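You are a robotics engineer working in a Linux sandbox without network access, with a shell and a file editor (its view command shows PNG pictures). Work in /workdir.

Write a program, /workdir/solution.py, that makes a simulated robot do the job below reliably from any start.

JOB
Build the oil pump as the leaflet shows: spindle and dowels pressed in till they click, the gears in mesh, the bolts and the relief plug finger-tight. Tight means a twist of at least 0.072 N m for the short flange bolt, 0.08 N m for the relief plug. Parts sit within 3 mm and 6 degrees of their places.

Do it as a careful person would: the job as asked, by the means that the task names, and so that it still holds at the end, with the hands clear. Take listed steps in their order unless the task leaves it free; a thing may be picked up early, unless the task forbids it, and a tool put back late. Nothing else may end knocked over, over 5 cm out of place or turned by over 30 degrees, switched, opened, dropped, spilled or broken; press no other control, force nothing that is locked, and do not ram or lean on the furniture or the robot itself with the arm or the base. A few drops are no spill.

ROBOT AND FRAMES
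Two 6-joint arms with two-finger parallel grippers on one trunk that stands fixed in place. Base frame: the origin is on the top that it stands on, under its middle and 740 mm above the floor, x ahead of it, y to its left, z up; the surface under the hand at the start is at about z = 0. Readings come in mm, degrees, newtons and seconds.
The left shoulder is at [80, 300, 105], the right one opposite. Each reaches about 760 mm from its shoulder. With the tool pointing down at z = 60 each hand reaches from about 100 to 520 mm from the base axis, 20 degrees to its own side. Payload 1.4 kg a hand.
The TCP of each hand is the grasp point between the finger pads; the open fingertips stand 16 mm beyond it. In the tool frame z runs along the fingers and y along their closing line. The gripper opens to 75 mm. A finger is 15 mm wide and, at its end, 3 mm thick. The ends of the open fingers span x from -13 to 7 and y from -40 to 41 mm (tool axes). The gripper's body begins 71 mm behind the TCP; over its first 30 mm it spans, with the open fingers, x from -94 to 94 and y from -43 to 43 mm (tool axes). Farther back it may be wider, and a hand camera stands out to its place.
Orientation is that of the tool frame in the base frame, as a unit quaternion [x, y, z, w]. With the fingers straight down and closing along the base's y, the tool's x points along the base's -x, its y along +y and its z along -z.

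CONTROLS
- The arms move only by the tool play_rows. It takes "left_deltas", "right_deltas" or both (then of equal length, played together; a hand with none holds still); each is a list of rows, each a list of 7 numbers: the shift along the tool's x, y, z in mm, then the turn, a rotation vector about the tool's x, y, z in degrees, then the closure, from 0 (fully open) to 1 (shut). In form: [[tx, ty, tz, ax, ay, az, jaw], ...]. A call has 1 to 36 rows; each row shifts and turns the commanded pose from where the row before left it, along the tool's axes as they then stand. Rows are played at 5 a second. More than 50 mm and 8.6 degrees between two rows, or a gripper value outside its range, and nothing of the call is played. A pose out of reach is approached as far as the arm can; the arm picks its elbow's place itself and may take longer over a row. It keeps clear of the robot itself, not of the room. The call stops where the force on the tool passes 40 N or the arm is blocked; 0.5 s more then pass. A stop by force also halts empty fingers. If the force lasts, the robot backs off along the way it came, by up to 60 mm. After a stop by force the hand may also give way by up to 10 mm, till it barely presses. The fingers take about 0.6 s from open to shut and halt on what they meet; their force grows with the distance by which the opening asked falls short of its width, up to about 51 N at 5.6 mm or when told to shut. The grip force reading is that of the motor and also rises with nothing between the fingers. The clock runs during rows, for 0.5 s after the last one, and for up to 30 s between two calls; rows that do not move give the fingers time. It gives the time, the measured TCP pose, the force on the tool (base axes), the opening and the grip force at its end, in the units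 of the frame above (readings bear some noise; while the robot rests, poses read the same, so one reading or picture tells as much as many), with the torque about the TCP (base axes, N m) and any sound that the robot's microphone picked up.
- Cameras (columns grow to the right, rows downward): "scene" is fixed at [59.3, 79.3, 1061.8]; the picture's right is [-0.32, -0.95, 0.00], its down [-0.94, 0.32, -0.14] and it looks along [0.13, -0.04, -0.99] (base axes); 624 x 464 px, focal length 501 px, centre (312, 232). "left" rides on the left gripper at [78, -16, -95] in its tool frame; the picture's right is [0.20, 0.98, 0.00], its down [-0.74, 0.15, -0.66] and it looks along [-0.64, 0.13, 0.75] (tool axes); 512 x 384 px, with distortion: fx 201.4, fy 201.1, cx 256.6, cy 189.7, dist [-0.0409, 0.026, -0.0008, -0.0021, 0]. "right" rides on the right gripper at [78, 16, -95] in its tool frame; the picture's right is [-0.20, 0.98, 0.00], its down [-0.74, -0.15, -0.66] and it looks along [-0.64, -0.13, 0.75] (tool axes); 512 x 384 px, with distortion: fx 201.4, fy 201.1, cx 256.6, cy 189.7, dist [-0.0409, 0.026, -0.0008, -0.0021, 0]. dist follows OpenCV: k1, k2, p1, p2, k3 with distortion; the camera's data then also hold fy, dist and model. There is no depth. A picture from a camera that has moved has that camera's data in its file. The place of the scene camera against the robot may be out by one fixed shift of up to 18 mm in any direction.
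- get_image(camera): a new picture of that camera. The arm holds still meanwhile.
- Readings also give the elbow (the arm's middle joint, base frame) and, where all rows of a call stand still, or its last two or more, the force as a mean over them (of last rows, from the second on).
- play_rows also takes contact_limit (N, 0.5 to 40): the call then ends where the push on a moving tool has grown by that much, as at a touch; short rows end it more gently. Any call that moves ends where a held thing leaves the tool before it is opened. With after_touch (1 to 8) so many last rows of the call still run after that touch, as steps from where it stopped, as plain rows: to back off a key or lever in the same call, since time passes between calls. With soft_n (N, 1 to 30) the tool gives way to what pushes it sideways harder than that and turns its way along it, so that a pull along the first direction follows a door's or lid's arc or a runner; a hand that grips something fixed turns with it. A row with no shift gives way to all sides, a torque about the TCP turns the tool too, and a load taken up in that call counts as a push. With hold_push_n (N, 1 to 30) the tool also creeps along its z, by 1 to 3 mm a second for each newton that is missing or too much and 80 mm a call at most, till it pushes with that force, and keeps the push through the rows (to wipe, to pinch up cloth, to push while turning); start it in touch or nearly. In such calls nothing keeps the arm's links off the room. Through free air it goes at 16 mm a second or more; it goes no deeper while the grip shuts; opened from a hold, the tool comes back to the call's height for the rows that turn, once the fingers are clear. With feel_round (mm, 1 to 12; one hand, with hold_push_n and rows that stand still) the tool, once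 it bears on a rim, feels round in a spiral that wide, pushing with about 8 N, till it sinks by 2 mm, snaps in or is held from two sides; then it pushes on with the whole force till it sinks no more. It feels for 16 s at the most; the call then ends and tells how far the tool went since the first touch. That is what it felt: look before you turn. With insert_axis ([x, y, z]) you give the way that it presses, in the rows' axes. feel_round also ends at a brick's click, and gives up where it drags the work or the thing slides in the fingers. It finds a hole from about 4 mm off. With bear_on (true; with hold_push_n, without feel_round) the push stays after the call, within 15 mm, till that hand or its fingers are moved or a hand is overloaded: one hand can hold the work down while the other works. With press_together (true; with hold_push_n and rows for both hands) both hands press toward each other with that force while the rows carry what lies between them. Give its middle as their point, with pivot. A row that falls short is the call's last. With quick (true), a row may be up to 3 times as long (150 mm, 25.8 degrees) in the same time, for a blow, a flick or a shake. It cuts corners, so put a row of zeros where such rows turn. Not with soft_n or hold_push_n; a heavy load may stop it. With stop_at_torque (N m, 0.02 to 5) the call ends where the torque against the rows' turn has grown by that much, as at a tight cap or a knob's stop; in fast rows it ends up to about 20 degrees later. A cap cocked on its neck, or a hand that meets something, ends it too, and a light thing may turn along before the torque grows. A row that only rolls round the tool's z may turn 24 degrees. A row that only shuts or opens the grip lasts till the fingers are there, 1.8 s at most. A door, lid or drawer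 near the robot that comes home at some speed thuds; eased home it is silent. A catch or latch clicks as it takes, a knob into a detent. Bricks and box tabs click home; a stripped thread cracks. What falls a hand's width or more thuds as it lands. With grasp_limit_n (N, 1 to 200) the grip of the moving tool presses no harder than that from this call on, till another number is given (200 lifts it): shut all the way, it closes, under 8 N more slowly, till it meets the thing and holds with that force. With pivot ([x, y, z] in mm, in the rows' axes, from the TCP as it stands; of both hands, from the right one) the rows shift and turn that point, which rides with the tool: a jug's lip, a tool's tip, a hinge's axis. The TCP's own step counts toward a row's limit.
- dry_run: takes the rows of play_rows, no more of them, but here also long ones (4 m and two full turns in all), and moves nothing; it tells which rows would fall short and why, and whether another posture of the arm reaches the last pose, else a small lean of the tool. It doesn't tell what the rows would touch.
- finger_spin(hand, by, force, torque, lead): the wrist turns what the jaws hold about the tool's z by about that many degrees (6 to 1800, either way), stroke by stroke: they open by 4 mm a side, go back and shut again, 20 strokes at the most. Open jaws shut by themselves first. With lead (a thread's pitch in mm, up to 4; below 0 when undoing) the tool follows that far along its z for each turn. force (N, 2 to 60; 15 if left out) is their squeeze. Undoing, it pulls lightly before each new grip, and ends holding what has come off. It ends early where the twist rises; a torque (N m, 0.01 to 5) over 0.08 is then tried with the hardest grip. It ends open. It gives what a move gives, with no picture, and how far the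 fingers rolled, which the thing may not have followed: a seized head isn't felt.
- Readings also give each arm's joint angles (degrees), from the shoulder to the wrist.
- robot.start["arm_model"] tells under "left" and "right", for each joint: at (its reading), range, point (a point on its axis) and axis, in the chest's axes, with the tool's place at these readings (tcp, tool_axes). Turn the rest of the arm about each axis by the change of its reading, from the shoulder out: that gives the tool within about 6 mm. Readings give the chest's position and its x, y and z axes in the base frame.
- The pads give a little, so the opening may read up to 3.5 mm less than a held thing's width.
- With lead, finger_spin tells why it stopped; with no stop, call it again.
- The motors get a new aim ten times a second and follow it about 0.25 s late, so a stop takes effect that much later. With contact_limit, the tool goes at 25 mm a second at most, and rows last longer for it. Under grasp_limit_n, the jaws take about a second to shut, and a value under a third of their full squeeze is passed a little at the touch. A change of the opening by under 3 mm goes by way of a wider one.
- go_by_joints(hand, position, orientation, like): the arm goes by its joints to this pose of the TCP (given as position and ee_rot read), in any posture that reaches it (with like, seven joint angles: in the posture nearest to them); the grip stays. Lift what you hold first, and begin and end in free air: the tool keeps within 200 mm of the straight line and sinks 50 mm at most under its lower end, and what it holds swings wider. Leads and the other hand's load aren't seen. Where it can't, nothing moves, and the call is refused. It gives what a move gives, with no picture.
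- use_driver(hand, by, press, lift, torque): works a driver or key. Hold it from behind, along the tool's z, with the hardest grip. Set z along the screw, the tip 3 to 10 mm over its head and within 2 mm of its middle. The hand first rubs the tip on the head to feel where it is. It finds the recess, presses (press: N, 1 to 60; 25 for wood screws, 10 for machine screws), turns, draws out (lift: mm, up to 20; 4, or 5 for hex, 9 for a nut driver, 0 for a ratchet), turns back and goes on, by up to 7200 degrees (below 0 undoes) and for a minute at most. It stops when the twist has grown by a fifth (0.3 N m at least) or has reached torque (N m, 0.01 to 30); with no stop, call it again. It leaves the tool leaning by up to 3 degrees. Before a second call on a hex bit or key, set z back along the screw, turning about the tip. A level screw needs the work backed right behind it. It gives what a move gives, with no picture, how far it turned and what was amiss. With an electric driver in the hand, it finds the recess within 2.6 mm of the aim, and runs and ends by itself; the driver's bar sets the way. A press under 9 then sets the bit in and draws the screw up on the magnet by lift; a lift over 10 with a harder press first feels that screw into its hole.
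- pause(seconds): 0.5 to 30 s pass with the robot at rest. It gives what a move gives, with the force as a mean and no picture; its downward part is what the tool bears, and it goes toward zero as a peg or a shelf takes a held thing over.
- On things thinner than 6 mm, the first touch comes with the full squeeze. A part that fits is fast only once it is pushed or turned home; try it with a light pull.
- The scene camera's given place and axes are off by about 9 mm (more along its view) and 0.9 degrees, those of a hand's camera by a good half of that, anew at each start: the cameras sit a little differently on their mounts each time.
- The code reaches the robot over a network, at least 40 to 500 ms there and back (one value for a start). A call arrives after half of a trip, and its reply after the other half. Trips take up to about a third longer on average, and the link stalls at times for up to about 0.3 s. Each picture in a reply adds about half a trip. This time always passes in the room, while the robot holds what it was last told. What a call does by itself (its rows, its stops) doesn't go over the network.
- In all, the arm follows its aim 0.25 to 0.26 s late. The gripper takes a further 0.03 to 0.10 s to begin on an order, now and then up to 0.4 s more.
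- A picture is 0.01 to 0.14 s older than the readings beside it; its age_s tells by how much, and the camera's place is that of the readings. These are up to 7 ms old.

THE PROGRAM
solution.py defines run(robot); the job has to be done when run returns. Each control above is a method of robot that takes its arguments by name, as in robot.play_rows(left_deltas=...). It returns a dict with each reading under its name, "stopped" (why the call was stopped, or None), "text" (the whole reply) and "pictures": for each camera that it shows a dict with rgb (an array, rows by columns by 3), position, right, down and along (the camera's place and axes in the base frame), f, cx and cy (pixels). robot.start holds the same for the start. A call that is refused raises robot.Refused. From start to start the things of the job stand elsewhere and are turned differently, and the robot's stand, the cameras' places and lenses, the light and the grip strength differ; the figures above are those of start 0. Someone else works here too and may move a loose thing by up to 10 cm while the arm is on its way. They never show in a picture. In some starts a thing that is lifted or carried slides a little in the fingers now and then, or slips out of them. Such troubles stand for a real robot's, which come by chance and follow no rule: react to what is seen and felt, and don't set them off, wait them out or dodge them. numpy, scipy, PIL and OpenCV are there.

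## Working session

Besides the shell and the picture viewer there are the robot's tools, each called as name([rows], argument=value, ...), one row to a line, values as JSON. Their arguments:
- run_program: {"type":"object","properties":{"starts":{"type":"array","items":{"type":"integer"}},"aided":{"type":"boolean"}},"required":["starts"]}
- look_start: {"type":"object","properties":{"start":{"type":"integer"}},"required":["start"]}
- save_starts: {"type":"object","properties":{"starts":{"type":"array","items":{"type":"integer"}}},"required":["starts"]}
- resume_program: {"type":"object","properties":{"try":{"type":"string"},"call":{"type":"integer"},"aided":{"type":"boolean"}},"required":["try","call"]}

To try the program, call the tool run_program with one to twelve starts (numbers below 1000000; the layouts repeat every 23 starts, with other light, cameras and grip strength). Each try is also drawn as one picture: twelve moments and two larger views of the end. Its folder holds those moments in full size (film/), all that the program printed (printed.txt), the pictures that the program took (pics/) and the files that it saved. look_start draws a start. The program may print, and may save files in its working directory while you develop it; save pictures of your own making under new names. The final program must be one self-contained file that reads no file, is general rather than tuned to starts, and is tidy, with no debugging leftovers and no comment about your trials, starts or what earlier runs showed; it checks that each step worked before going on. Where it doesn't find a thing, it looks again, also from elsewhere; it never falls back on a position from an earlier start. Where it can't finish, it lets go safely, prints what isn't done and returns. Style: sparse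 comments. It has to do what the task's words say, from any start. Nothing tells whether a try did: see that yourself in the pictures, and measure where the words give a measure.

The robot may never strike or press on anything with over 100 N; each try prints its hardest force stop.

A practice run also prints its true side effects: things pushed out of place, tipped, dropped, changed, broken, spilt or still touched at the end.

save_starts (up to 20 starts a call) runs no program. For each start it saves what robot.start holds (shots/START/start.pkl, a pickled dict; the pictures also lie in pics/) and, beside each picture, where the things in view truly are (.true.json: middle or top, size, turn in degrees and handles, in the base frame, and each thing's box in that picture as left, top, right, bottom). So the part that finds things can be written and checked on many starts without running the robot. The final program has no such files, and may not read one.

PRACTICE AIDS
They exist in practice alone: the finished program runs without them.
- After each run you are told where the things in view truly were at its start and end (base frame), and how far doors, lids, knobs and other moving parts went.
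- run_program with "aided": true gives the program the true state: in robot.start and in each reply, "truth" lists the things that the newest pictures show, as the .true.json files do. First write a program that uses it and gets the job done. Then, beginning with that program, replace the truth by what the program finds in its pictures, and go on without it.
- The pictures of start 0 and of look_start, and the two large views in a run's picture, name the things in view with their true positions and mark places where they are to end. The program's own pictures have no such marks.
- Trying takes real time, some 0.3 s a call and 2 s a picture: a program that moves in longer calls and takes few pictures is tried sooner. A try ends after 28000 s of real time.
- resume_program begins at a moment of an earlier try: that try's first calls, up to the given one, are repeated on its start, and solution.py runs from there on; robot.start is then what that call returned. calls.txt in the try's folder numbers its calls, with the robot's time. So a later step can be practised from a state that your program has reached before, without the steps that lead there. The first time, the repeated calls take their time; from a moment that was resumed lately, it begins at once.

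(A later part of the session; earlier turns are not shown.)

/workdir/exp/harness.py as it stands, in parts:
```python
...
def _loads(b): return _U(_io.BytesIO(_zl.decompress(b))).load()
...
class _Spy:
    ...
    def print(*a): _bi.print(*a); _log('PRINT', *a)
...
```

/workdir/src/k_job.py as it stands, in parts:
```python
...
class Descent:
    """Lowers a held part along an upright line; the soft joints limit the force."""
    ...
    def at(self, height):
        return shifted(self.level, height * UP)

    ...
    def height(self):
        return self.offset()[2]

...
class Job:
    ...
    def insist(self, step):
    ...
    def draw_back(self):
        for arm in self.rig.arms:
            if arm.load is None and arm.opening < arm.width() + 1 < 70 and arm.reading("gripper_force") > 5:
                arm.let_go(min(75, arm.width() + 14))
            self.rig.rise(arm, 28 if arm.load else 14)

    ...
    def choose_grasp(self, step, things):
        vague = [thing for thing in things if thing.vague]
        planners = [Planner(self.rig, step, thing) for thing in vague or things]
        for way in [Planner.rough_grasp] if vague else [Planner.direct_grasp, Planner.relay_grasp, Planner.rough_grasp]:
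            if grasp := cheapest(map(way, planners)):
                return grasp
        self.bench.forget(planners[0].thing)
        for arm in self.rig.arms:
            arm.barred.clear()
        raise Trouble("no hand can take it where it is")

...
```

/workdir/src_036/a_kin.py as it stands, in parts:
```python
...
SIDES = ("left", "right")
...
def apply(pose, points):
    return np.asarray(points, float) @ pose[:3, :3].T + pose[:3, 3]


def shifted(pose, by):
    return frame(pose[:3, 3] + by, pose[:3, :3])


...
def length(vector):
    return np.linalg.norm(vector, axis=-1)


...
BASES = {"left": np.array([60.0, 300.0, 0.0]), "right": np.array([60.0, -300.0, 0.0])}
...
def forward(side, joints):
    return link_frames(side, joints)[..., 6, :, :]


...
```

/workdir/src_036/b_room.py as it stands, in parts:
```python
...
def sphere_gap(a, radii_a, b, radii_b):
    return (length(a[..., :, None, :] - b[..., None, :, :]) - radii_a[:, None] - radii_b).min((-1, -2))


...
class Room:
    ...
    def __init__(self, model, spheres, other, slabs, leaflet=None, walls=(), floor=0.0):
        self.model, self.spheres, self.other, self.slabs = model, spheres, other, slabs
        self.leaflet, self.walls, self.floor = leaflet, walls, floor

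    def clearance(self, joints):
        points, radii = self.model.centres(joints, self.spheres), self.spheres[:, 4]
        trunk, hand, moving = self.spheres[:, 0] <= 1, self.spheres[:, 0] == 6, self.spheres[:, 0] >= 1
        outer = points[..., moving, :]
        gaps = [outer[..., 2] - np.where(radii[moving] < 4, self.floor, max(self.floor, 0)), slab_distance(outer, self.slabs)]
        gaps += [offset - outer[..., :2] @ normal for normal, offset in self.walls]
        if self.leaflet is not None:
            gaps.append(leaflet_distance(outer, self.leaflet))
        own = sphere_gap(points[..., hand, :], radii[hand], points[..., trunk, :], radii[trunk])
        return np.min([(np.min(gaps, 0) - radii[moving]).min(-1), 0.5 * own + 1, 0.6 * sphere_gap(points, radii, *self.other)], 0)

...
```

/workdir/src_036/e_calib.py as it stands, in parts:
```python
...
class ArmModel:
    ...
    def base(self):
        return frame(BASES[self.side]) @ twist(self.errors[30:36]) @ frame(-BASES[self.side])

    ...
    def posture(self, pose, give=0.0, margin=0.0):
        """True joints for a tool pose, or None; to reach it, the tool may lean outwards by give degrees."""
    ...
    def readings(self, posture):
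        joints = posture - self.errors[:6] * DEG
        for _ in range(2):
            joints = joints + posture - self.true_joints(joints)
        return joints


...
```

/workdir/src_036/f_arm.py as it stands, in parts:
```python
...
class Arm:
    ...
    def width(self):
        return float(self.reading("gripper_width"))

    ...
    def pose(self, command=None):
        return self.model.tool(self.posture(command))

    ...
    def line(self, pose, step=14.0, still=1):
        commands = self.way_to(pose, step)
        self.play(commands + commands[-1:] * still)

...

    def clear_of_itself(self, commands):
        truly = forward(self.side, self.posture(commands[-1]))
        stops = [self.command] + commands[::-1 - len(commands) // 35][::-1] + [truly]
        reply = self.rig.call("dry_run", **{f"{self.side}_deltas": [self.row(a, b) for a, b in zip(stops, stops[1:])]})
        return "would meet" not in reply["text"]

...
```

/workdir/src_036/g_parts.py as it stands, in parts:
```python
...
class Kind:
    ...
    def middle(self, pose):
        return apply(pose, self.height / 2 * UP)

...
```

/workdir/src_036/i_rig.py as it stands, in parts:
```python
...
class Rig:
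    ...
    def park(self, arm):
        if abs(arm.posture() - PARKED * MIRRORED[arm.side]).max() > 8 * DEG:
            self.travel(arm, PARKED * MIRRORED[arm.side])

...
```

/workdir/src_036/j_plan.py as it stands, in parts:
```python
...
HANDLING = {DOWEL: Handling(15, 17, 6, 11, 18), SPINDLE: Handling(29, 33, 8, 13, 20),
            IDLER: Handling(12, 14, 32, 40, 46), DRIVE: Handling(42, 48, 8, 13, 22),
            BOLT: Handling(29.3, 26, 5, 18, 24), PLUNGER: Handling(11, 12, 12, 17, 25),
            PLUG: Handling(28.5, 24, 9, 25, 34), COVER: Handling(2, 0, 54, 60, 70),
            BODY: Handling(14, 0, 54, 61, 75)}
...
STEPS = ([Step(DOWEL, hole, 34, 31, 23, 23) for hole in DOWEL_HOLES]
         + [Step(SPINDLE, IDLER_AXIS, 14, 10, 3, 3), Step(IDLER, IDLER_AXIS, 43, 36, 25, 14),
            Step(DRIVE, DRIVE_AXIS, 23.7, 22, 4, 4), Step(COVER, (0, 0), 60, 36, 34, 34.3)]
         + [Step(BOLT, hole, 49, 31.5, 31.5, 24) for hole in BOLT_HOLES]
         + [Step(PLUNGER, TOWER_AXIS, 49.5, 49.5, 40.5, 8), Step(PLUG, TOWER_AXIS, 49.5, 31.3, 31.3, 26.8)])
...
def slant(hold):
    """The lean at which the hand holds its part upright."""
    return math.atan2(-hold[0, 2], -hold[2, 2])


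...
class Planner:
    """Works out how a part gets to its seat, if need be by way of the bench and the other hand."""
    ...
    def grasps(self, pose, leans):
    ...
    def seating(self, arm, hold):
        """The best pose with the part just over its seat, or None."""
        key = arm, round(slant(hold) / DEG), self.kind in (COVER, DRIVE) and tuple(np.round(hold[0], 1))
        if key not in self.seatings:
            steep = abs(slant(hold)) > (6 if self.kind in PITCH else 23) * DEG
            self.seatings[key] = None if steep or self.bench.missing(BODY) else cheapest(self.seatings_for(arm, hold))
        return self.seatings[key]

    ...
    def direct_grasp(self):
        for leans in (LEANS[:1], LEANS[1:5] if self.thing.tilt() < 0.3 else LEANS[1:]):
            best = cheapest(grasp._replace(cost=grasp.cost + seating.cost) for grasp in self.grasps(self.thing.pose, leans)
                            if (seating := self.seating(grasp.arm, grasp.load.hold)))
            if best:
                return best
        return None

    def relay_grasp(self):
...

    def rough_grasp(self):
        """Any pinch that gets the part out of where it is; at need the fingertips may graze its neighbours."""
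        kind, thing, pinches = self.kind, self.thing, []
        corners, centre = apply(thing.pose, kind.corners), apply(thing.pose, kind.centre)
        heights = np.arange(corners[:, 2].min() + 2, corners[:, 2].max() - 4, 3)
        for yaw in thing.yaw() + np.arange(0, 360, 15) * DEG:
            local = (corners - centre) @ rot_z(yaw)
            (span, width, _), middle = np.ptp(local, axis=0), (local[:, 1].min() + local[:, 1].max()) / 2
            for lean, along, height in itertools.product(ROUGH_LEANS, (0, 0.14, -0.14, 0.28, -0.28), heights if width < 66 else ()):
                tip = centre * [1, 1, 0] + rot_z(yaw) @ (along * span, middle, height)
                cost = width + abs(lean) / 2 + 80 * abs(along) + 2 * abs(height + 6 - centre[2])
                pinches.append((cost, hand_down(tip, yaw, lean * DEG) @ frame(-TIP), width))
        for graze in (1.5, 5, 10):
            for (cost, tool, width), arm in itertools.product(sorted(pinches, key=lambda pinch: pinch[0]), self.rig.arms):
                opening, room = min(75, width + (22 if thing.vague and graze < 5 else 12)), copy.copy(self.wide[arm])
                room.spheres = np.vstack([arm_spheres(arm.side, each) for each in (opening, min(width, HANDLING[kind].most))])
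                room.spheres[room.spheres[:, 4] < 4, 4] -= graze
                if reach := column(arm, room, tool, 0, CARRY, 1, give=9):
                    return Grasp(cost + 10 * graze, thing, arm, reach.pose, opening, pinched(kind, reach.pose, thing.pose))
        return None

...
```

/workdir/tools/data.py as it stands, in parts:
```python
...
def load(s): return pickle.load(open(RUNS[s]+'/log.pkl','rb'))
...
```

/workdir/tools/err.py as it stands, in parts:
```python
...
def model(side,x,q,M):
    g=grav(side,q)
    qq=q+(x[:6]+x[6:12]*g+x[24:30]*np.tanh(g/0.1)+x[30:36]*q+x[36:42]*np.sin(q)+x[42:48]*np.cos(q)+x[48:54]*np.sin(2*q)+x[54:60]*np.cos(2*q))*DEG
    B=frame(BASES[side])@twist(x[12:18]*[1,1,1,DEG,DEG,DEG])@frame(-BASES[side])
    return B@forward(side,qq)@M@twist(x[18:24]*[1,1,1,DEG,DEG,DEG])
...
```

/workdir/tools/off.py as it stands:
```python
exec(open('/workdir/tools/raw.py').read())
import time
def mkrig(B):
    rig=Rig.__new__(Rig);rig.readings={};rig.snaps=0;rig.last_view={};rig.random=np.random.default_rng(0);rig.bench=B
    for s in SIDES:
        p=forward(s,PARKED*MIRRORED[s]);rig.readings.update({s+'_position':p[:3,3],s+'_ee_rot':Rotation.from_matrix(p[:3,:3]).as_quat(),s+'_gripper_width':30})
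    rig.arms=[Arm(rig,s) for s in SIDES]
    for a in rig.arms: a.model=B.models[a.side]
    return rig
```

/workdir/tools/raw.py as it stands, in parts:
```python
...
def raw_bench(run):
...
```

```bash
cd /workdir; sed -n 1,78p src/e_calib.py; sed -n 80,112p src/a_kin.py; cd tools; cat > o153d.py <<'E'
exec(open('/workdir/tools/off.py').read())
for run in ('036_start153','036_start150','033_start124'):
    B=raw_bench(run)
    for s in SIDES: print(run,s,B.models[s].errors.round(1),apply(B.models[s].base(),BASES[s]).round(1))
    print([f.pose[:3,3].round(1) for f in B.fixtures])
E
python o153d.py
```

```text
# -------------------------------------------------------- self-calibration

LINK_MASSES = np.array([0, 1.4, 1.0, 0.45, 0.4, 0.75])
LINK_CENTRES = np.array([[0, 0, 0], [0, 0, 130], [-55, 0, 120], [-55, 0, 55], [0, 0, 0], [0, 0, 70.0]])

# Usual value and spread of each error of an arm: joint zeros, sag, play and two harmonics
# (degrees), then the shift and turn of the base and of the camera.
ERROR_MEAN, ERROR_SPREAD = np.array([
    [[0, 0, 0, -0.5, 0, 0], [0.8, 0.8, 1.0, 2.5, 2.0, 2.0]],
    [[0, 0.04, 0.05, 0.28, 0.25, 0], [0, 0.03, 0.06, 0.15, 0.3, 0]],
    [[0, 0, 0, 0.2, 0.15, 0], [0, 0, 0, 0.07, 0.12, 0]],
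    [[0, 0, 0, 0, 0, 0], [0.3, 0.2, 0.2, 0.25, 0.25, 0.12]],
    [[0, 0, 0, 0, 0, 0], [0.3, 0.2, 0.2, 0.25, 0.3, 0.1]],
    [[0, 0, 0, 0, -0.7 * DEG, 0], [12, 8, 6, 0.5 * DEG, 0.5 * DEG, 0]],
    [[0, 0, 0, 0, 0, 0], [0.3, 0.3, 0.4, 0.12 * DEG, 0.1 * DEG, 0.15 * DEG]],
]).transpose(1, 0, 2).reshape(2, -1)


def joint_screws(frames):
    """For each joint, the move in the base frame that one radian of it gives."""
    axes = np.einsum("kij,kj->ki", frames[:6, :3, :3], JOINT_AXES)
    return np.hstack([np.cross(frames[:6, :3, 3], axes), axes]).T


def joint_error_terms(side, joints):
    frames = link_frames(side, joints)
    centres = np.einsum("kij,kj->ki", frames[:6, :3, :3], LINK_CENTRES) + frames[:6, :3, 3]
    weights = -9.81e-3 * LINK_MASSES[:, None] * UP
    loads = np.cumsum(np.hstack([weights, np.cross(centres, weights)])[::-1], 0)[::-1]
    torque = (loads * joint_screws(frames).T).sum(1)
    terms = np.ones(6), torque, np.tanh(torque / 0.1), np.sin(joints), np.cos(joints)
    return np.hstack([np.diag(term) for term in terms]) * DEG


class ArmModel:
    """Where an arm truly is, given what its motors read."""

    def __init__(self, side):
        self.side, self.errors, self.mount = side, ERROR_MEAN.copy(), nominal_mount(side)

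    def base(self):
        return frame(BASES[self.side]) @ twist(self.errors[30:36]) @ frame(-BASES[self.side])

    def true_joints(self, joints, terms=None):
        return joints + (joint_error_terms(self.side, joints) if terms is None else terms) @ self.errors[:30]

    def tool(self, posture):
        return self.base() @ forward(self.side, posture)

    def centres(self, posture, spheres):
        return apply(self.base(), sphere_centres(self.side, posture, spheres))

    def camera(self, joints, terms=None):
        """The camera's pose, and how each error moves it."""
        terms = joint_error_terms(self.side, joints) if terms is None else terms
        frames = self.base() @ link_frames(self.side, self.true_joints(joints, terms))
        pose = frames[6] @ self.mount @ twist(self.errors[36:])
        return pose, np.hstack([joint_screws(frames) @ terms, carried(frame(BASES[self.side])), carried(pose)])

    def margin(self, posture):
        """Degrees left to the joints' ends, which hold both for the true angles and for the read ones."""
        return min(joint_margin(posture), joint_margin(posture - self.errors[:6] * DEG)) / DEG

    def posture(self, pose, give=0.0, margin=0.0):
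        """True joints for a tool pose, or None; to reach it, the tool may lean outwards by give degrees."""
        pose = inverse(self.base()) @ pose
        tip = apply(pose, TIP)
        axis = unit(np.cross(tip - BASES[self.side], UP))
        for tilt in (0, 0.5, 1, 1.5, 2, 2.5, 3, 4, 6, 9, 12, 16, 20, 25, 30):
            if tilt <= give:
                posture = solve_joints(self.side, frame(tip, rot(tilt * DEG * axis)) @ frame(-tip) @ pose)
                if posture is not None and self.margin(posture) > margin:
                    return posture
        return None

    def readings(self, posture):
# -------------------------------------------------------------- kinematics

BASES = {"left": np.array([60.0, 300.0, 0.0]), "right": np.array([60.0, -300.0, 0.0])}
LINKS = np.array([[0, 0, 105], [20, 0, 0], [0, 0, 264], [-60, 0, 245], [0, 0, 74], [0, 0, 0.0]])
JOINT_AXES = np.array([[0, 0, 1], [0, 1, 0], [0, 1, 0], [0, 1, 0], [-1, 0, 0], [0, 0, -1.0]])
WRIST_TO_TCP = np.array([44.0, 0.0, 166.3])
TIP = np.array([-2.0, 0.0, 16.0])
JOINT_LOW = np.array([-148, -88, 27, -88, -88, -118]) * DEG
JOINT_HIGH = np.array([148, 118, 175, 88, 88, 118]) * DEG


def joints_from_reading(side, angles):
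    sign = 1 if side == "left" else -1
    a = np.array(angles, float)
    return np.array([-sign * a[0], a[1], a[3], a[4], sign * (a[5] - 90), sign * a[6]]) * DEG


def link_frames(side, joints):
    """Frames of the six links and of the tool, for one posture or a stack of them."""
    joints = np.asarray(joints, float)
    pose = np.broadcast_to(frame(BASES[side]), joints.shape[:-1] + (4, 4))
    frames = []
    for k, axis in enumerate(JOINT_AXES):
        main = int(np.argmax(abs(axis)))
        i, j = (main + 1) % 3, (main + 2) % 3
        angle = joints[..., k] * axis[main]
        step = np.broadcast_to(frame(LINKS[k]), pose.shape).copy()
        step[..., i, i] = step[..., j, j] = np.cos(angle)
        step[..., j, i] = np.sin(angle)
        step[..., i, j] = -np.sin(angle)
        pose = pose @ step
        frames.append(pose)
    return np.stack(frames + [pose @ frame(WRIST_TO_TCP)], axis=-3)
036_start153 left [ 0.5  0.4  0.5  4.6 -0.5  0.5  0.   0.   0.   0.4  0.5  0.   0.   0.   0.   0.2 -0.   0.  -0.2 -0.  -0.1  0.  -0.2  0.1  0.2  0.  -0.2  0.2  0.1 -0.1  9.4  2.2 -2.4
 -0.  -0.   0.  -0.2 -0.3 -0.4  0.  -0.  -0. ] [ 69.4 302.2  -2.4]
036_start153 right [-0.1  0.   0.1  0.1  1.3 -2.1  0.   0.   0.   0.3  0.4  0.   0.   0.   0.   0.2  0.1  0.  -0.1  0.   0.   0.  -0.1  0.  -0.   0.   0.  -0.   0.2 -0.  -9.4 -2.2 -0.7
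 -0.  -0.   0.  -0.   0.  -0.  -0.   0.   0. ] [  50.6 -302.2   -0.7]
[array([-15.,   0.,   0.]), array([ 45. , 302.5,   0. ]), array([  47.5, -300. ,    0. ])]
036_start150 left [ 0.3  0.6  0.1  2.2 -2.4 -4.8  0.   0.   0.   0.3  0.3  0.   0.   0.   0.   0.2  0.1  0.  -0.1 -0.  -0.   0.  -0.   0.   0.1  0.  -0.  -0.  -0.1 -0.   0.5  0.4 -1.6
 -0.  -0.   0.  -0.1 -0.2 -0.1  0.  -0.   0. ] [ 60.5 300.4  -1.6]
036_start150 right [-0.2  0.3 -0.4  2.4 -0.1  1.   0.   0.   0.   0.4  0.5  0.   0.   0.   0.   0.2  0.1  0.  -0.2 -0.  -0.1 -0.  -0.3  0.1  0.1  0.  -0.2  0.1  0.2  0.  -0.5 -0.4 -0.3
  0.  -0.   0.   0.1 -0.3 -0.7  0.   0.   0. ] [  59.5 -300.4   -0.3]
[array([-12.5,  -2.5,   0. ]), array([ 47.5, 300. ,   0. ]), array([  47.5, -302.5,    0. ])]
033_start124 left [ 0.8  0.4  0.2  3.6 -2.6  1.5  0.   0.   0.   0.4  0.4  0.   0.   0.   0.   0.2  0.1  0.  -0.1  0.  -0.   0.  -0.1  0.   0.3  0.  -0.   0.1 -0.1 -0.   0.5 -1.1 -3.1
  0.  -0.   0.  -0.  -0.2 -0.2  0.  -0.  -0. ] [ 60.5 298.9  -3.1]
033_start124 right [-0.8 -0.1  0.5  3.4  1.   1.2  0.   0.   0.1  0.3  0.4  0.   0.   0.   0.   0.2  0.1  0.  -0.   0.   0.   0.  -0.1  0.  -0.2 -0.   0.   0.1  0.3 -0.  -0.5  1.1 -2.6
  0.  -0.   0.  -0.1 -0.  -0.1 -0.  -0.   0. ] [  59.5 -298.9   -2.6]
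[array([-17.5,  -2.5,   0. ]), array([ 42.5, 297.5,   0. ]), array([  40. , -302.5,    0. ])]
```

```bash
cd /workdir; python - <<'E'
p='src/b_room.py';s=open(p).read()
s=s.replace("""        self.leaflet, self.walls, self.floor = leaflet, walls, floor
""","""        self.leaflet, self.walls, self.floor = leaflet, walls, floor
        self.foot_shift = np.zeros(3)  # from where the model has the arm's foot to where it was seen
""")
s=s.replace("""        own = sphere_gap(points[..., hand, :], radii[hand], points[..., trunk, :], radii[trunk])
""","""        shifts = np.outer(np.clip(1 - self.spheres[trunk, 3] / LINKS[2, 2], 0, 1), self.foot_shift)
        own = sphere_gap(points[..., hand, :], radii[hand], points[..., trunk, :] + shifts, radii[trunk])
""")
open(p,'w').write(s)
E
cat exp/e34.py | head -30; cat tools/mk; cd tools; cat > o153e.py <<'E'
exec(open('/workdir/tools/off.py').read())
for run,kind,step in (('036_start153',DOWEL,1),('033_start130',DOWEL,1),('033_start124',SPINDLE,2)):
    B=raw_bench(run);rig=mkrig(B);arm=rig.arms[0]
    d=sorted(B.all(kind),key=lambda t:t.pose[1,3]);th=d[-1]
    for t in B.all(DOWEL):
        if t is not th: B.things.remove(t)
    for share in (0.5,1):
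        P=Planner(rig,STEPS[step],th);P.wide[arm].foot_shift=share*(B.fixtures[1].pose[:3,3]-apply(arm.model.base(),BASES['left']))*[1,1,0]
        print(run,th.middle().round(),P.wide[arm].foot_shift.round(1))
        for g in P.grasps(th.pose,LEANS):
            q=g.arm.model.posture(g.pose,9,3);print(f"  cost {g.cost:.0f} {g.arm.side} slant {slant(g.load.hold)/DEG:.0f} z {g.pose[:3,2].round(2)} x {g.pose[:3,0].round(2)} q {(q/DEG).round(0)}",bool(P.seating(g.arm,g.load.hold)))
E
python o153e.py
```

```text
def run(robot):
    B=_loads(open('/workdir/exp/rb_033_start124.pkl','rb').read())
    rig=Rig(robot);rig.bench=B
    for a in rig.arms: a.model=B.models[a.side]
    arm=rig.arms[0];th=B.all(SPINDLE)[0];rng=np.random.default_rng(1);out=[]
    room=rig.room(arm,24,th)
    while len(out)<260:
        yaw,lean,along,h,op=rng.choice(np.arange(0,360,15))*DEG,rng.choice([0,15,-15,30,-30,44,-44])*DEG,rng.choice([-6,-3,0,3,5]),rng.choice([12,20,29,35]),rng.choice([18,24,32])
        tool=hand_down(th.pose[:3,3]+rot_z(yaw)@(along,0,h),yaw,lean)@frame(-TIP)
        room.spheres=arm_spheres('left',op);room.spheres[room.spheres[:,4]<4,4]-=3
        r=column(arm,room,tool,0,CARRY,-6,give=9)
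        if not r: continue
        arm.opening=float(op);q=arm.model.posture(r.pose)
        stops=[arm.aim(s) for s in between(raised(r.pose,None),r.pose,30)]
        way=[arm.command]+list(forward('left',np.linspace(arm.joints(),arm.joints(stops[0]),5)[1:-1]))+stops
        res=[]
        for w in (way,way[:-1]+[forward('left',q)]):
            res.append(robot.dry_run(left_deltas=[arm.row(a,b) for a,b in zip(w,w[1:])])['text'])
        out.append((yaw/DEG,lean/DEG,along,h,op,q,arm.joints(stops[-1]),room.clearance(q),res))
    _pk.dump(out,open('dry.pkl','wb'))
cat /workdir/src/[a-f]_*.py /workdir/exp/lib2.py $(for f in "$@"; do echo /workdir/exp/$f.py; done) > /workdir/solution.py
036_start153 [121. 298.  12.] [-12.2   0.2   0. ]
  cost 50 left slant -30 z [-0.38 -0.33 -0.87] x [-0.65 -0.57  0.5 ] q [ 28.  -3. 144.  69.  -6.  12.] False
  cost 54 left slant -37 z [-0.45 -0.4  -0.8 ] x [-0.6  -0.52  0.6 ] q [ 29.   6. 141.  70.  -7.  10.] False
036_start153 [121. 298.  12.] [-24.4   0.3   0. ]
  cost 39 left slant -10 z [-0.16 -0.08 -0.98] x [-0.88 -0.43  0.17] q [ 12. -28. 150.  69.  -2.  14.] True
  cost 40 left slant -20 z [-0.26 -0.22 -0.94] x [-0.71 -0.62  0.34] q [ 25. -16. 147.  69.  -5.  15.] True
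  cost 37 left slant -30 z [-0.38 -0.33 -0.87] x [-0.65 -0.57  0.5 ] q [ 28.  -3. 144.  69.  -6.  12.] False
  cost 42 left slant -37 z [-0.45 -0.4  -0.8 ] x [-0.6  -0.52  0.6 ] q [ 29.   6. 141.  70.  -7.  10.] False
033_start130 [122. 297.  12.] [-11.8   0.3   0. ]
  cost 51 left slant -30 z [-0.37 -0.33 -0.87] x [-0.65 -0.58  0.5 ] q [ 28.  -4. 144.  70.  -6.  13.] False
033_start130 [122. 297.  12.] [-23.6   0.6   0. ]
  cost 36 left slant -10 z [-0.16 -0.08 -0.98] x [-0.88 -0.44  0.17] q [ 12. -28. 149.  69.  -2.  14.] True
  cost 40 left slant -20 z [-0.26 -0.23 -0.94] x [-0.7  -0.62  0.34] q [ 25. -16. 147.  69.  -5.  16.] True
  cost 36 left slant -30 z [-0.37 -0.33 -0.87] x [-0.65 -0.58  0.5 ] q [ 28.  -4. 144.  70.  -6.  13.] False
033_start124 [104. 373.  20.] [-9.  -0.7  0. ]
  cost 25 left slant -0 z [-0. -0. -1.] x [-0.2  -0.98  0.  ] q [ 64. -32. 145.  67.   1.  14.] True
  cost 32 left slant -10 z [-0.17 -0.01 -0.98] x [-0.98 -0.06  0.17] q [ 34. -23. 144.  69.   5. -30.] True
  cost 36 left slant -20 z [-0.07 -0.34 -0.94] x [-0.19 -0.92  0.34] q [ 69.  -7. 137.  71.  -2.   9.] True
033_start124 [104. 373.  20.] [-18.   -1.4   0. ]
  cost 21 left slant -0 z [-0. -0. -1.] x [-0.2  -0.98  0.  ] q [ 64. -32. 145.  67.   1.  14.] True
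  cost 39 left slant 10 z [ 0.03  0.17 -0.98] x [-0.2  -0.96 -0.17] q [ 60. -44. 149.  67.   4.  18.] True
  cost 26 left slant -10 z [-0.03 -0.17 -0.98] x [-0.2  -0.96  0.17] q [ 67. -19. 141.  68.  -1.  11.] True
  cost 26 left slant -20 z [-0.34  0.07 -0.94] x [-0.92  0.19  0.34] q [ 20. -15. 143.  70.  11. -30.] True
```

```bash
cd /workdir; ls runs/036_start153/film; python - <<'E'
import cv2,numpy as np,glob
fs=sorted(glob.glob('runs/036_start153/film/*'))
ims=[cv2.imread(f) for f in fs[:12]]
ims=[cv2.resize(i[int(i.shape[0]*.15):int(i.shape[0]*.8),int(i.shape[1]*.05):int(i.shape[1]*.45)],(390,470),interpolation=cv2.INTER_CUBIC) for i in ims]
ims=[(255*(i/255)**.6).astype(np.uint8) for i in ims]
cv2.imwrite('v/a.png',np.hstack([ims[k] for k in (1,3,4,6,7)]))
E
```

```text
00_0s.png
01_47s.png
02_107s.png
03_180s.png
04_292s.png
05_475s.png
06_668s.png
07_928s.png
08_1155s.png
09_1425s.png
10_1669s.png
11_2059s.png
```

View /workdir/v/a.png

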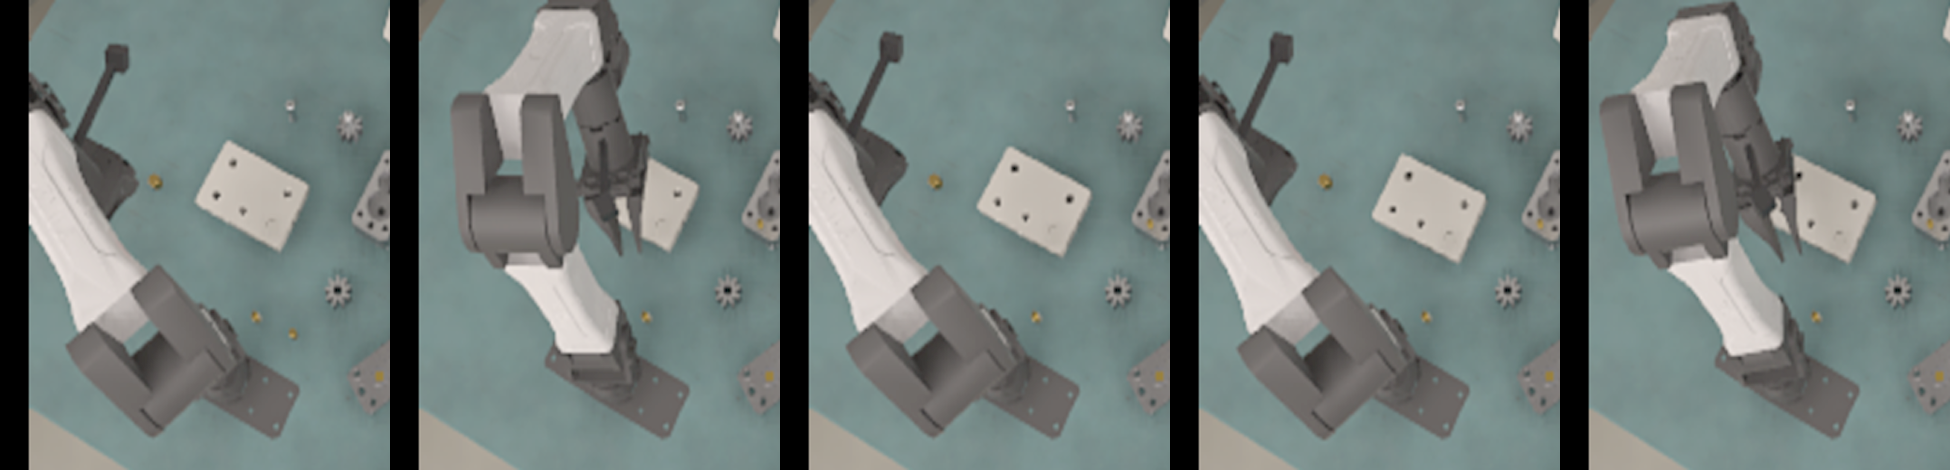

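```bash
cd /workdir; python - <<'E'
import pickle,glob,collections,numpy as np
out=pickle.load(open(glob.glob('runs/034*/dry.pkl')[0],'rb'))
c=collections.Counter()
for yaw,lean,along,h,op,q,j,cl,res in out:
    c[(round(lean),'would meet' in res[0],'would meet' in res[1])]+=1
print(sorted(c.items()))
for o in sorted(out,key=lambda o:(abs(o[1]),o[0]))[:46]: print(round(o[0]),round(o[1]),*o[2:5],round(float(o[7]),1),['would meet' in r for r in o[8]],end=' | ')
print([r for o in out for r in o[8] if 'would meet' in r][0])
E
sed -n 84,97p runs/036_start153/calls.txt; head -30 exp/e35.py; grep -n "_loads\|_pk" exp/harness.py | head -5; cat tools/mkh
```

```text
[((-44, False, False), 22), ((-44, False, True), 29), ((-44, True, True), 28), ((-30, False, False), 1), ((-30, False, True), 18), ((-30, True, True), 40), ((-15, False, True), 4), ((-15, True, True), 48), ((0, True, True), 49), ((15, True, True), 21)]
0 0 -6 29 24 -4.0 [True, True] | 0 0 5 35 32 -0.7 [True, True] | 0 0 5 12 32 -3.1 [True, True] | 0 0 3 20 18 -1.1 [True, True] | 0 0 -6 12 18 -4.2 [True, True] | 0 0 -6 12 24 -5.4 [True, True] | 15 0 -3 20 18 -1.1 [True, True] | 15 0 5 29 32 0.5 [True, True] | 15 0 -6 12 32 -4.4 [True, True] | 15 0 3 12 24 0.2 [True, True] | 75 0 -3 20 24 -1.8 [True, True] | 75 0 5 20 24 -2.7 [True, True] | 75 0 5 29 24 -2.2 [True, True] | 75 0 0 29 24 -2.5 [True, True] | 75 0 -3 20 32 -1.8 [True, True] | 75 0 0 12 24 -3.5 [True, True] | 75 0 0 29 18 -2.5 [True, True] | 75 0 -6 35 24 -2.7 [True, True] | 75 0 5 12 18 -4.2 [True, True] | 75 0 5 35 18 -2.4 [True, True] | 90 0 5 20 18 4.9 [True, True] | 90 0 0 12 18 2.2 [True, True] | 90 0 -6 20 24 -0.7 [True, True] | 90 0 -3 35 18 2.9 [True, True] | 90 0 -6 35 18 1.6 [True, True] | 90 0 -6 35 32 0.8 [True, True] | 90 0 0 20 32 1.8 [True,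 True] | 90 0 3 20 18 3.9 [True, True] | 105 0 3 35 24 2.2 [True, True] | 105 0 5 29 24 2.0 [True, True] | 105 0 -3 12 24 -3.9 [True, True] | 105 0 -6 29 24 -2.5 [True, True] | 105 0 -6 29 18 -1.6 [True, True] | 105 0 -3 12 24 -3.9 [True, True] | 120 0 0 29 24 -2.5 [True, True] | 120 0 3 29 32 -3.0 [True, True] | 120 0 -6 29 18 -3.0 [True, True] | 135 0 5 35 24 -2.0 [True, True] | 135 0 0 29 24 -4.5 [True, True] | 135 0 5 29 24 -3.2 [True, True] | 135 0 -6 29 18 -5.2 [True, True] | 135 0 -6 29 18 -5.2 [True, True] | 330 0 5 35 18 -5.3 [True, True] | 345 0 3 29 32 -5.0 [True, True] | 345 0 0 20 18 -3.5 [True, True] | 345 0 -3 29 24 -4.7 [True, True] | left hand would fall short: row 5 (row 5: the arm would meet the robot's body; short by 4.0 mm and 1.0 degrees; no clear posture reaches the last pose from here; it does with the tool turned by [-12.0, -3.0, 8.0] degrees about the base axes)
84 139.7 s play_rows
85 140.7 s play_rows
86 142.5 s play_rows
87 149.9 s dry_run
88 157.7 s play_rows
89 159.5 s play_rows
90 159.7 s dry_run
91 159.9 s dry_run
92 160.0 s dry_run
93 160.2 s dry_run
94 169.4 s dry_run
95 174.2 s play_rows
96 174.4 s get_image
97 179.6 s dry_run

_run2=run
def run(robot):
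    names={t['name']:t['centre'] for t in robot.start['truth']};b=tuple(int(x) for x in names['oil pump body'][:2])
    _G['PATIENCE']=430
    call=Rig.call
    def call_(self,name,**a):
        r=call(self,name,**a)
        if 'heard: snap' in r['text']: _log('INJECT slip at snap'); r={**r,'stopped':'the held thing left the tool'}
        return r
    Rig.call=call_
    if b==(233,122): _G['SKIP']=(0,1);_G['UPTO']=4
    elif b==(359,-33):
        _G['UPTO']=1;te=tell_ends;st=[0];sd=Job.set_down;pk=Job.pick_up
        def pk_(self,step):
            if not st[0]:
                st[0]=1;_G['tell_ends']=lambda *a:None
                for t in self.bench.all(DOWEL): t.spot=Spot(DOWEL.resting(t.middle()*[1,1,0],0,math.pi))
            return pk(self,step)
        def sd_(self,arm,step):
            sd(self,arm,step);st[0]+=1
            if st[0]==3: _G['tell_ends']=lambda t,v:te(t,v) if t.middle()[0]>70 else None
        Job.pick_up,Job.set_down=pk_,sd_
    else:
        _G['SKIP']=(0,1,2,3,4);_G['UPTO']=6;fetch=Job.fetch
        props=[(BODY,[(0,47,0),(0,-47,0)],36),(BOLT_RACK,[(0,55,0),(0,-55,0)],24),(BODY,[(-10,12,70),(-10,-12,70)],38)] if b==(368,199) else [(PARTS_RACK,[(20,70,60),(20,-70,60),(-20,70,120)],16),(BODY,[(-12,52,8),(-12,-52,-8)],45),(BODY,[(0,60,90),(0,-60,90),(-80,0,0)],36)]
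        def fetch_(self,step):
            if not props: return fetch(self,step)
            arm=self.holder() or self.pick_up(step)
            if arm.load.attitude is not None: return fetch(self,step)
4:import pickle as _pk, io as _io, time as _time, traceback as _tb, builtins as _bi, os as _os, zlib as _zl
8:class _P(_pk.Pickler):
13:class _U(_pk.Unpickler):
17:def _loads(b): return _U(_io.BytesIO(_zl.decompress(b))).load()
104:            self.__dict__.update(_loads(open(resume, 'rb').read()).__dict__)
cat /workdir/src/*.py /workdir/exp/harness.py > /workdir/solution.py
for a in "$@"; do echo "$a" >> /workdir/solution.py; done
python3 -c "exec(open('/workdir/solution.py').read())"
```

```bash
cd /workdir; python - <<'E'
def sub(p,a,b):
    s=open(p).read();assert s.count(a)==1,(p,a);open(p,'w').write(s.replace(a,b))
sub('src/f_arm.py','''    def clear_of_itself(self, commands):
        truly = forward(self.side, self.posture(commands[-1]))
''','''    def foot_shift(self):
        """From where the model has the arm's foot to where the pictures have it."""
        foot = apply(self.model.base(), BASES[self.side])
        return min((fixture.pose[:3, 3] - foot for fixture in self.rig.bench.fixtures), key=length) * [1, 1, 0]

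    def clear_of_itself(self, commands):
        truly = shifted(forward(self.side, self.posture(commands[-1])), -self.foot_shift())
''')
sub('src/b_room.py','''        self.leaflet, self.walls, self.floor = leaflet, walls, floor
        self.foot_shift = np.zeros(3)  # from where the model has the arm's foot to where it was seen
''','''        self.leaflet, self.walls, self.floor, self.foot_shift = leaflet, walls, floor, np.zeros(3)
''')
sub('src/j_plan.py','''    def rough_grasp(self):
''','''    def close_grasp(self):
        """A grasp that uses all the room that the pictures show round an arm's foot."""
        for arm, room in self.wide.items():
            room.foot_shift = arm.foot_shift()
        return self.direct_grasp() or self.relay_grasp()

    def rough_grasp(self):
''')
sub('src/j_plan.py','''                room.spheres[room.spheres[:, 4] < 4, 4] -= graze
''','''                room.spheres[room.spheres[:, 4] < 4, 4] -= graze
                room.spheres[(room.spheres[:, 0] == 6) & (room.spheres[:, 1] < -50), 4] += 10  # the low side of a leaning gripper
''')
sub('src/k_job.py','''        for way in [Planner.rough_grasp] if vague else [Planner.direct_grasp, Planner.relay_grasp, Planner.rough_grasp]:
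''','''        neat = [] if vague else [Planner.direct_grasp, Planner.relay_grasp, Planner.close_grasp]
        for way in neat + [Planner.rough_grasp]:
''')
E
cp /tmp/rb_036_start15[03].pkl exp/
cat > exp/e38.py <<'E'

def run(robot):
    names={t['name']:t['centre'] for t in robot.start['truth']};b=tuple(int(x) for x in names['oil pump body'][:2])
    import json
    which={(233,122):['033_start124'],(347,-142):['036_start150'],(368,199):['036_start153','033_start130']}[b]
    which=min(which,key=lambda r:length(np.array(json.load(open(f'/workdir/runs/{r}/pics/000_scene.json'))['position'])-robot.start['pictures']['scene']['position']))
    B=_loads(open(f'/workdir/exp/rb_{which}.pkl','rb').read())
    job=Job(robot);rig=job.rig;rig.bench=job.bench=B;Job.PATIENCE=260
    for a in rig.arms: a.model=B.models[a.side]
    T=lambda:round(rig.readings['time_s'])
    cg,gh,pk,push=Job.choose_grasp,Descent.grip_higher,Job.pick_up,Descent.push
    def cg_(self,*a):
        g=cg(self,*a);print(f"{T()}:{slant(g.load.hold)/DEG:.0f}{'r'*(g.load.attitude is not None)}",end=' ');return g
    def gh_(self,step):
        h=self.height();gh(self,step);print('regrip',T(),round(h,1),round(self.height(),1),apply(self.arm.pose(),TIP).round(1),self.arm.width())
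    Job.choose_grasp,Descent.grip_higher=cg_,gh_
    def do(k):
        job.done=k;job.insist(STEPS[k]);job.misfits=0;print('done',k,T())
    if which.endswith('124'): do(2)
    elif which.endswith('150'):
        HANDLING[DOWEL]=HANDLING[DOWEL]._replace(tips=8.5);do(0)
        def pk_(self,step):
            arm=pk(self,step);arm.load=arm.load._replace(hold=shifted(arm.load.hold,5*UP));return arm
        Job.pick_up=pk_;do(1)
    else:
        ap=Job.approach;Job.approach=lambda s,step,things:ap(s,step,[max(things,key=lambda t:t.pose[1,3]+3*t.pose[0,3])])
        do(0)
        if which.endswith('130'):
            def push_(self,step):
                Descent.push=push;self.arm.line(self.at(self.height()-5),3);print('weak push',self.height());return self.arm.rig.clicked
            Descent.push=push_;do(2)
    job.draw_back();[rig.park(a) for a in rig.arms]
E
(cat src/*.py; sed -n 1,17p exp/harness.py; cat exp/e38.py) > solution.py; sed -n 1,17p exp/harness.py; python -c "
exec(open('solution.py').read())
B=_loads(open('exp/rb_036_start153.pkl','rb').read());print(len(B.things),B.things[0].kind is BODY)"
```

```text
# ================= practice harness (never part of the final program)
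import pickle as _pk, io as _io, time as _time, traceback as _tb, builtins as _bi, os as _os, zlib as _zl
np.set_printoptions(precision=2, suppress=True, linewidth=170)
_G = globals()
_KINDS = {k.name: k for k in LARGE + SMALL + (POLE, PLATE)}
class _P(_pk.Pickler):
    def persistent_id(s, o):
        if isinstance(o, Kind): return ('k', o.name)
        if isinstance(o, type) and _G.get(o.__name__) is o and o.__module__ == Job.__module__: return ('c', o.__name__)
        if isinstance(o, (_Spy, View)): return ('n', 0)
class _U(_pk.Unpickler):
    def persistent_load(s, p): return _KINDS[p[1]] if p[0] == 'k' else _G[p[1]] if p[0] == 'c' else None
def _dumps(o):
    f = _io.BytesIO(); _P(f).dump(o); return _zl.compress(f.getvalue(), 1)
def _loads(b): return _U(_io.BytesIO(_zl.decompress(b))).load()
15 True
```

run_program(starts=[153,124,150,130], aided=true)

```text
start 153: the program ran to its end; ended at 100 s after 63 calls; force stops 0; side effects: none; picture: runs/038_start153/film.png
truly, at the start (base frame, mm): oil pump body middle [368.0, 199.0, 25.0], turned -2.0 degrees; idler gear middle [216.0, 208.0, 10.0], turned 29.0 degrees; drive gear middle [408.0, 291.0, 28.0], turned -157.0 degrees; pump cover middle [165.0, 101.0, 8.0], turned -30.0 degrees; relief plunger middle [222.0, 516.0, 9.0], turned -130.0 degrees; idler spindle middle [391.0, 380.0, 20.0], turned 147.0 degrees; dowel middle [143.0, 239.0, 12.0], turned -179.0 degrees; dowel middle [138.0, 296.0, 12.0], turned -28.0 degrees; short flange bolt middle [409.0, -173.0, 18.0], turned -54.0 degrees; short flange bolt middle [320.0, 79.0, 18.0], turned 167.0 degrees; short flange bolt middle [441.0, 67.0, 18.0], turned -134.0 degrees; short flange bolt middle [267.0, 128.0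, 18.0], turned 100.0 degrees; relief plug middle [257.0, -205.0, 18.0], turned -18.0 degrees; pump parts holder middle [270.0, 380.0, 7.0], turned -90.0 degrees; short bolt holder middle [265.0, -90.0, 11.0], turned -90.0 degrees; leaflet middle [612.0, 89.0, 133.0], turned -101.0 degrees
truly, at the end (base frame, mm): oil pump body middle [368.0, 199.0, 25.0], turned -2.0 degrees; idler gear middle [216.0, 208.0, 10.0], turned 29.0 degrees; drive gear middle [408.0, 291.0, 28.0], turned -157.0 degrees; pump cover middle [165.0, 101.0, 8.0], turned -30.0 degrees; relief plunger middle [222.0, 516.0, 9.0], turned -130.0 degrees; idler spindle middle [391.0, 380.0, 20.0], turned 147.0 degrees; dowel middle [304.0, 201.0, 35.0], turned 39.0 degrees; dowel middle [143.0, -40.0, 12.0], turned -65.0 degrees; short flange bolt middle [409.0, -173.0, 18.0], turned -54.0 degrees; short flange bolt middle [320.0, 79.0, 18.0], turned 167.0 degrees; short flange bolt middle [441.0, 67.0, 18.0], turned -134.0 degrees; short flange bolt middle [267.0, 128.0, 18.0], turned 100.0 degrees; relief plug middle [257.0, -205.0, 18.0], turned -18.0 degrees; pump parts holder middle [270.0, 380.0, 7.0], turned -90.0 degrees; short bolt holder middle [265.0, -90.0, 11.0], turned -90.0 degrees
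0:-10 8:-20 12:-20 12:-30 17:-30 55:-20 58:-20 done 0 88

start 124: the program ran to its end; ended at 79 s after 64 calls; force stops 0; side effects: none; picture: runs/038_start124/film.png
truly, at the start (base frame, mm): oil pump body middle [233.0, 122.0, 25.0], turned 0.0 degrees; idler gear middle [366.0, 226.0, 10.0], turned 46.0 degrees; drive gear middle [111.0, 167.0, 28.0], turned 0.0 degrees; pump cover middle [365.0, -11.0, 8.0], turned 86.0 degrees; relief plunger middle [437.0, 218.0, 9.0], turned 126.0 degrees; idler spindle middle [123.0, 375.0, 20.0], turned -154.0 degrees; dowel middle [376.0, 149.0, 12.0], turned -98.0 degrees; dowel middle [195.0, 200.0, 12.0], turned -103.0 degrees; short flange bolt middle [192.0, 23.0, 18.0], turned 26.0 degrees; short flange bolt middle [164.0, -186.0, 18.0], turned 118.0 degrees; short flange bolt middle [419.0, 162.0, 18.0], turned -102.0 degrees; short flange bolt middle [74.0, -113.0, 18.0], turned -81.0 degrees; relief plug middle [446.0, 43.0, 18.0], turned -78.0 degrees; pump parts holder middle [270.0, 380.0, 7.0], turned -90.0 degrees; short bolt holder middle [265.0, -90.0, 11.0], turned -90.0 degrees; leaflet middle [625.0, 85.0, 133.0], turned -80.0 degrees
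truly, at the end (base frame, mm): oil pump body middle [233.0, 122.0, 25.0], turned 0.0 degrees; idler gear middle [366.0, 226.0, 10.0], turned 46.0 degrees; drive gear middle [111.0, 167.0, 28.0], turned 0.0 degrees; pump cover middle [365.0, -11.0, 8.0], turned 86.0 degrees; relief plunger middle [437.0, 218.0, 9.0], turned 126.0 degrees; idler spindle middle [197.0, 121.0, 23.0], turned 33.0 degrees; dowel middle [376.0, 149.0, 12.0], turned -98.0 degrees; dowel middle [195.0, 200.0, 12.0], turned -103.0 degrees; short flange bolt middle [192.0, 23.0, 18.0], turned 26.0 degrees; short flange bolt middle [164.0, -186.0, 18.0], turned 118.0 degrees; short flange bolt middle [419.0, 162.0, 18.0], turned -102.0 degrees; short flange bolt middle [74.0, -113.0, 18.0], turned -81.0 degrees; relief plug middle [446.0, 43.0, 18.0], turned -78.0 degrees; pump parts holder middle [270.0, 380.0, 7.0], turned -90.0 degrees; short bolt holder middle [265.0, -90.0, 11.0], turned -90.0 degrees
0:0 8:-0 8:0 8:-10 16:-10 16:-20 22:-10 22:-20 22:-10 22:-20 32:-20 done 2 66

start 150: the program ran to its end; ended at 253 s after 147 calls; force stops 1, the hardest at 40 N; side effects: none; picture: runs/038_start150/film.png
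truly, at the start (base frame, mm): oil pump body middle [347.0, -142.0, 25.0], turned 23.0 degrees; idler gear middle [296.0, -15.0, 10.0], turned -119.0 degrees; drive gear middle [314.0, 345.0, 28.0], turned 137.0 degrees; pump cover middle [211.0, 12.0, 8.0], turned 102.0 degrees; relief plunger middle [404.0, 110.0, 9.0], turned 38.0 degrees; idler spindle middle [343.0, 9.0, 20.0], turned -6.0 degrees; dowel middle [365.0, 115.0, 12.0], turned -178.0 degrees; short flange bolt middle [335.0, 42.0, 18.0], turned 177.0 degrees; short flange bolt middle [354.0, -57.0, 18.0], turned -141.0 degrees; short flange bolt middle [437.0, -19.0, 18.0], turned -127.0 degrees; short flange bolt middle [465.0, 39.0, 18.0], turned 57.0 degrees; relief plug middle [386.0, -258.0, 18.0], turned -59.0 degrees; short bolt holder middle [265.0, -290.0, 11.0], turned -90.0 degrees; pump parts holder middle [270.0, 180.0, 7.0], turned -90.0 degrees; leaflet middle [627.0, -72.0, 133.0], turned -79.0 degrees; red bench bin middle [690.0, 430.0, 38.0], turned -88.0 degrees
truly, at the end (base frame, mm): oil pump body middle [340.0, -133.0, 25.0], turned 14.0 degrees; idler gear middle [296.0, -15.0, 10.0], turned -119.0 degrees; drive gear middle [314.0, 345.0, 28.0], turned 137.0 degrees; pump cover middle [211.0, 12.0, 8.0], turned 102.0 degrees; relief plunger middle [404.0, 110.0, 9.0], turned 38.0 degrees; idler spindle middle [343.0, 9.0, 20.0], turned -6.0 degrees; dowel middle [364.0, -127.0, 36.0], turned 21.0 degrees; short flange bolt middle [335.0, 42.0, 18.0], turned 177.0 degrees; short flange bolt middle [354.0, -57.0, 18.0], turned -141.0 degrees; short flange bolt middle [437.0, -19.0, 18.0], turned -127.0 degrees; short flange bolt middle [465.0, 39.0, 18.0], turned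 57.0 degrees; relief plug middle [386.0, -258.0, 18.0], turned -59.0 degrees; short bolt holder middle [265.0, -290.0, 11.0], turned -90.0 degrees; pump parts holder middle [270.0, 180.0, 7.0], turned -90.0 degrees
0:-0 10:-0 regrip 50 23.0 25.5 [ 276.5 -169.8   41.4] 8.5
dowel: stopped in row 4 (right hand): the force on the tool passed its limit at 40 N (the readings are from after the stop); the commanded pose is now the measured one
regrip 184 20.2 25.5 [ 265.1 -149.5   42.4] 8.5
done 0 191
193:-0 196:-0 regrip 237 20.4 25.5 [ 353.5 -129.1   41.9] 8.4
done 1 246

start 130: the program ran to its end; ended at 117 s after 64 calls; force stops 0; side effects: none; picture: runs/038_start130/film.png
truly, at the start (base frame, mm): oil pump body middle [368.0, 199.0, 25.0], turned -2.0 degrees; idler gear middle [216.0, 208.0, 10.0], turned 29.0 degrees; drive gear middle [408.0, 291.0, 28.0], turned -157.0 degrees; pump cover middle [165.0, 101.0, 8.0], turned -30.0 degrees; relief plunger middle [222.0, 516.0, 9.0], turned -130.0 degrees; idler spindle middle [391.0, 380.0, 20.0], turned 147.0 degrees; dowel middle [143.0, 239.0, 12.0], turned -179.0 degrees; dowel middle [138.0, 296.0, 12.0], turned -28.0 degrees; short flange bolt middle [409.0, -173.0, 18.0], turned -54.0 degrees; short flange bolt middle [320.0, 79.0, 18.0], turned 167.0 degrees; short flange bolt middle [441.0, 67.0, 18.0], turned -134.0 degrees; short flange bolt middle [267.0, 128.0, 18.0], turned 100.0 degrees; relief plug middle [257.0, -205.0, 18.0], turned -18.0 degrees; pump parts holder middle [270.0, 380.0, 7.0], turned -90.0 degrees; short bolt holder middle [265.0, -90.0, 11.0], turned -90.0 degrees; leaflet middle [612.0, 89.0, 133.0], turned -101.0 degrees
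truly, at the end (base frame, mm): oil pump body middle [369.0, 199.0, 25.0], turned -2.0 degrees; idler gear middle [216.0, 208.0, 10.0], turned 29.0 degrees; drive gear middle [408.0, 291.0, 28.0], turned -157.0 degrees; pump cover middle [165.0, 101.0, 8.0], turned -30.0 degrees; relief plunger middle [222.0, 516.0, 9.0], turned -130.0 degrees; idler spindle middle [333.0, 200.0, 23.0], turned 104.0 degrees; dowel middle [143.0, 239.0, 12.0], turned -179.0 degrees; dowel middle [305.0, 201.0, 35.0], turned 138.0 degrees; short flange bolt middle [409.0, -173.0, 18.0], turned -54.0 degrees; short flange bolt middle [320.0, 79.0, 18.0], turned 167.0 degrees; short flange bolt middle [441.0, 67.0, 18.0], turned -134.0 degrees; short flange bolt middle [267.0, 128.0, 18.0], turned 100.0 degrees; relief plug middle [257.0, -205.0, 18.0], turned -18.0 degrees; pump parts holder middle [270.0, 380.0, 7.0], turned -90.0 degrees; short bolt holder middle [265.0, -90.0, 11.0], turned -90.0 degrees
0:-10 9:-20 14:-20 done 0 55
57:0 61:0 weak push 11.090809309334176
done 2 105
```

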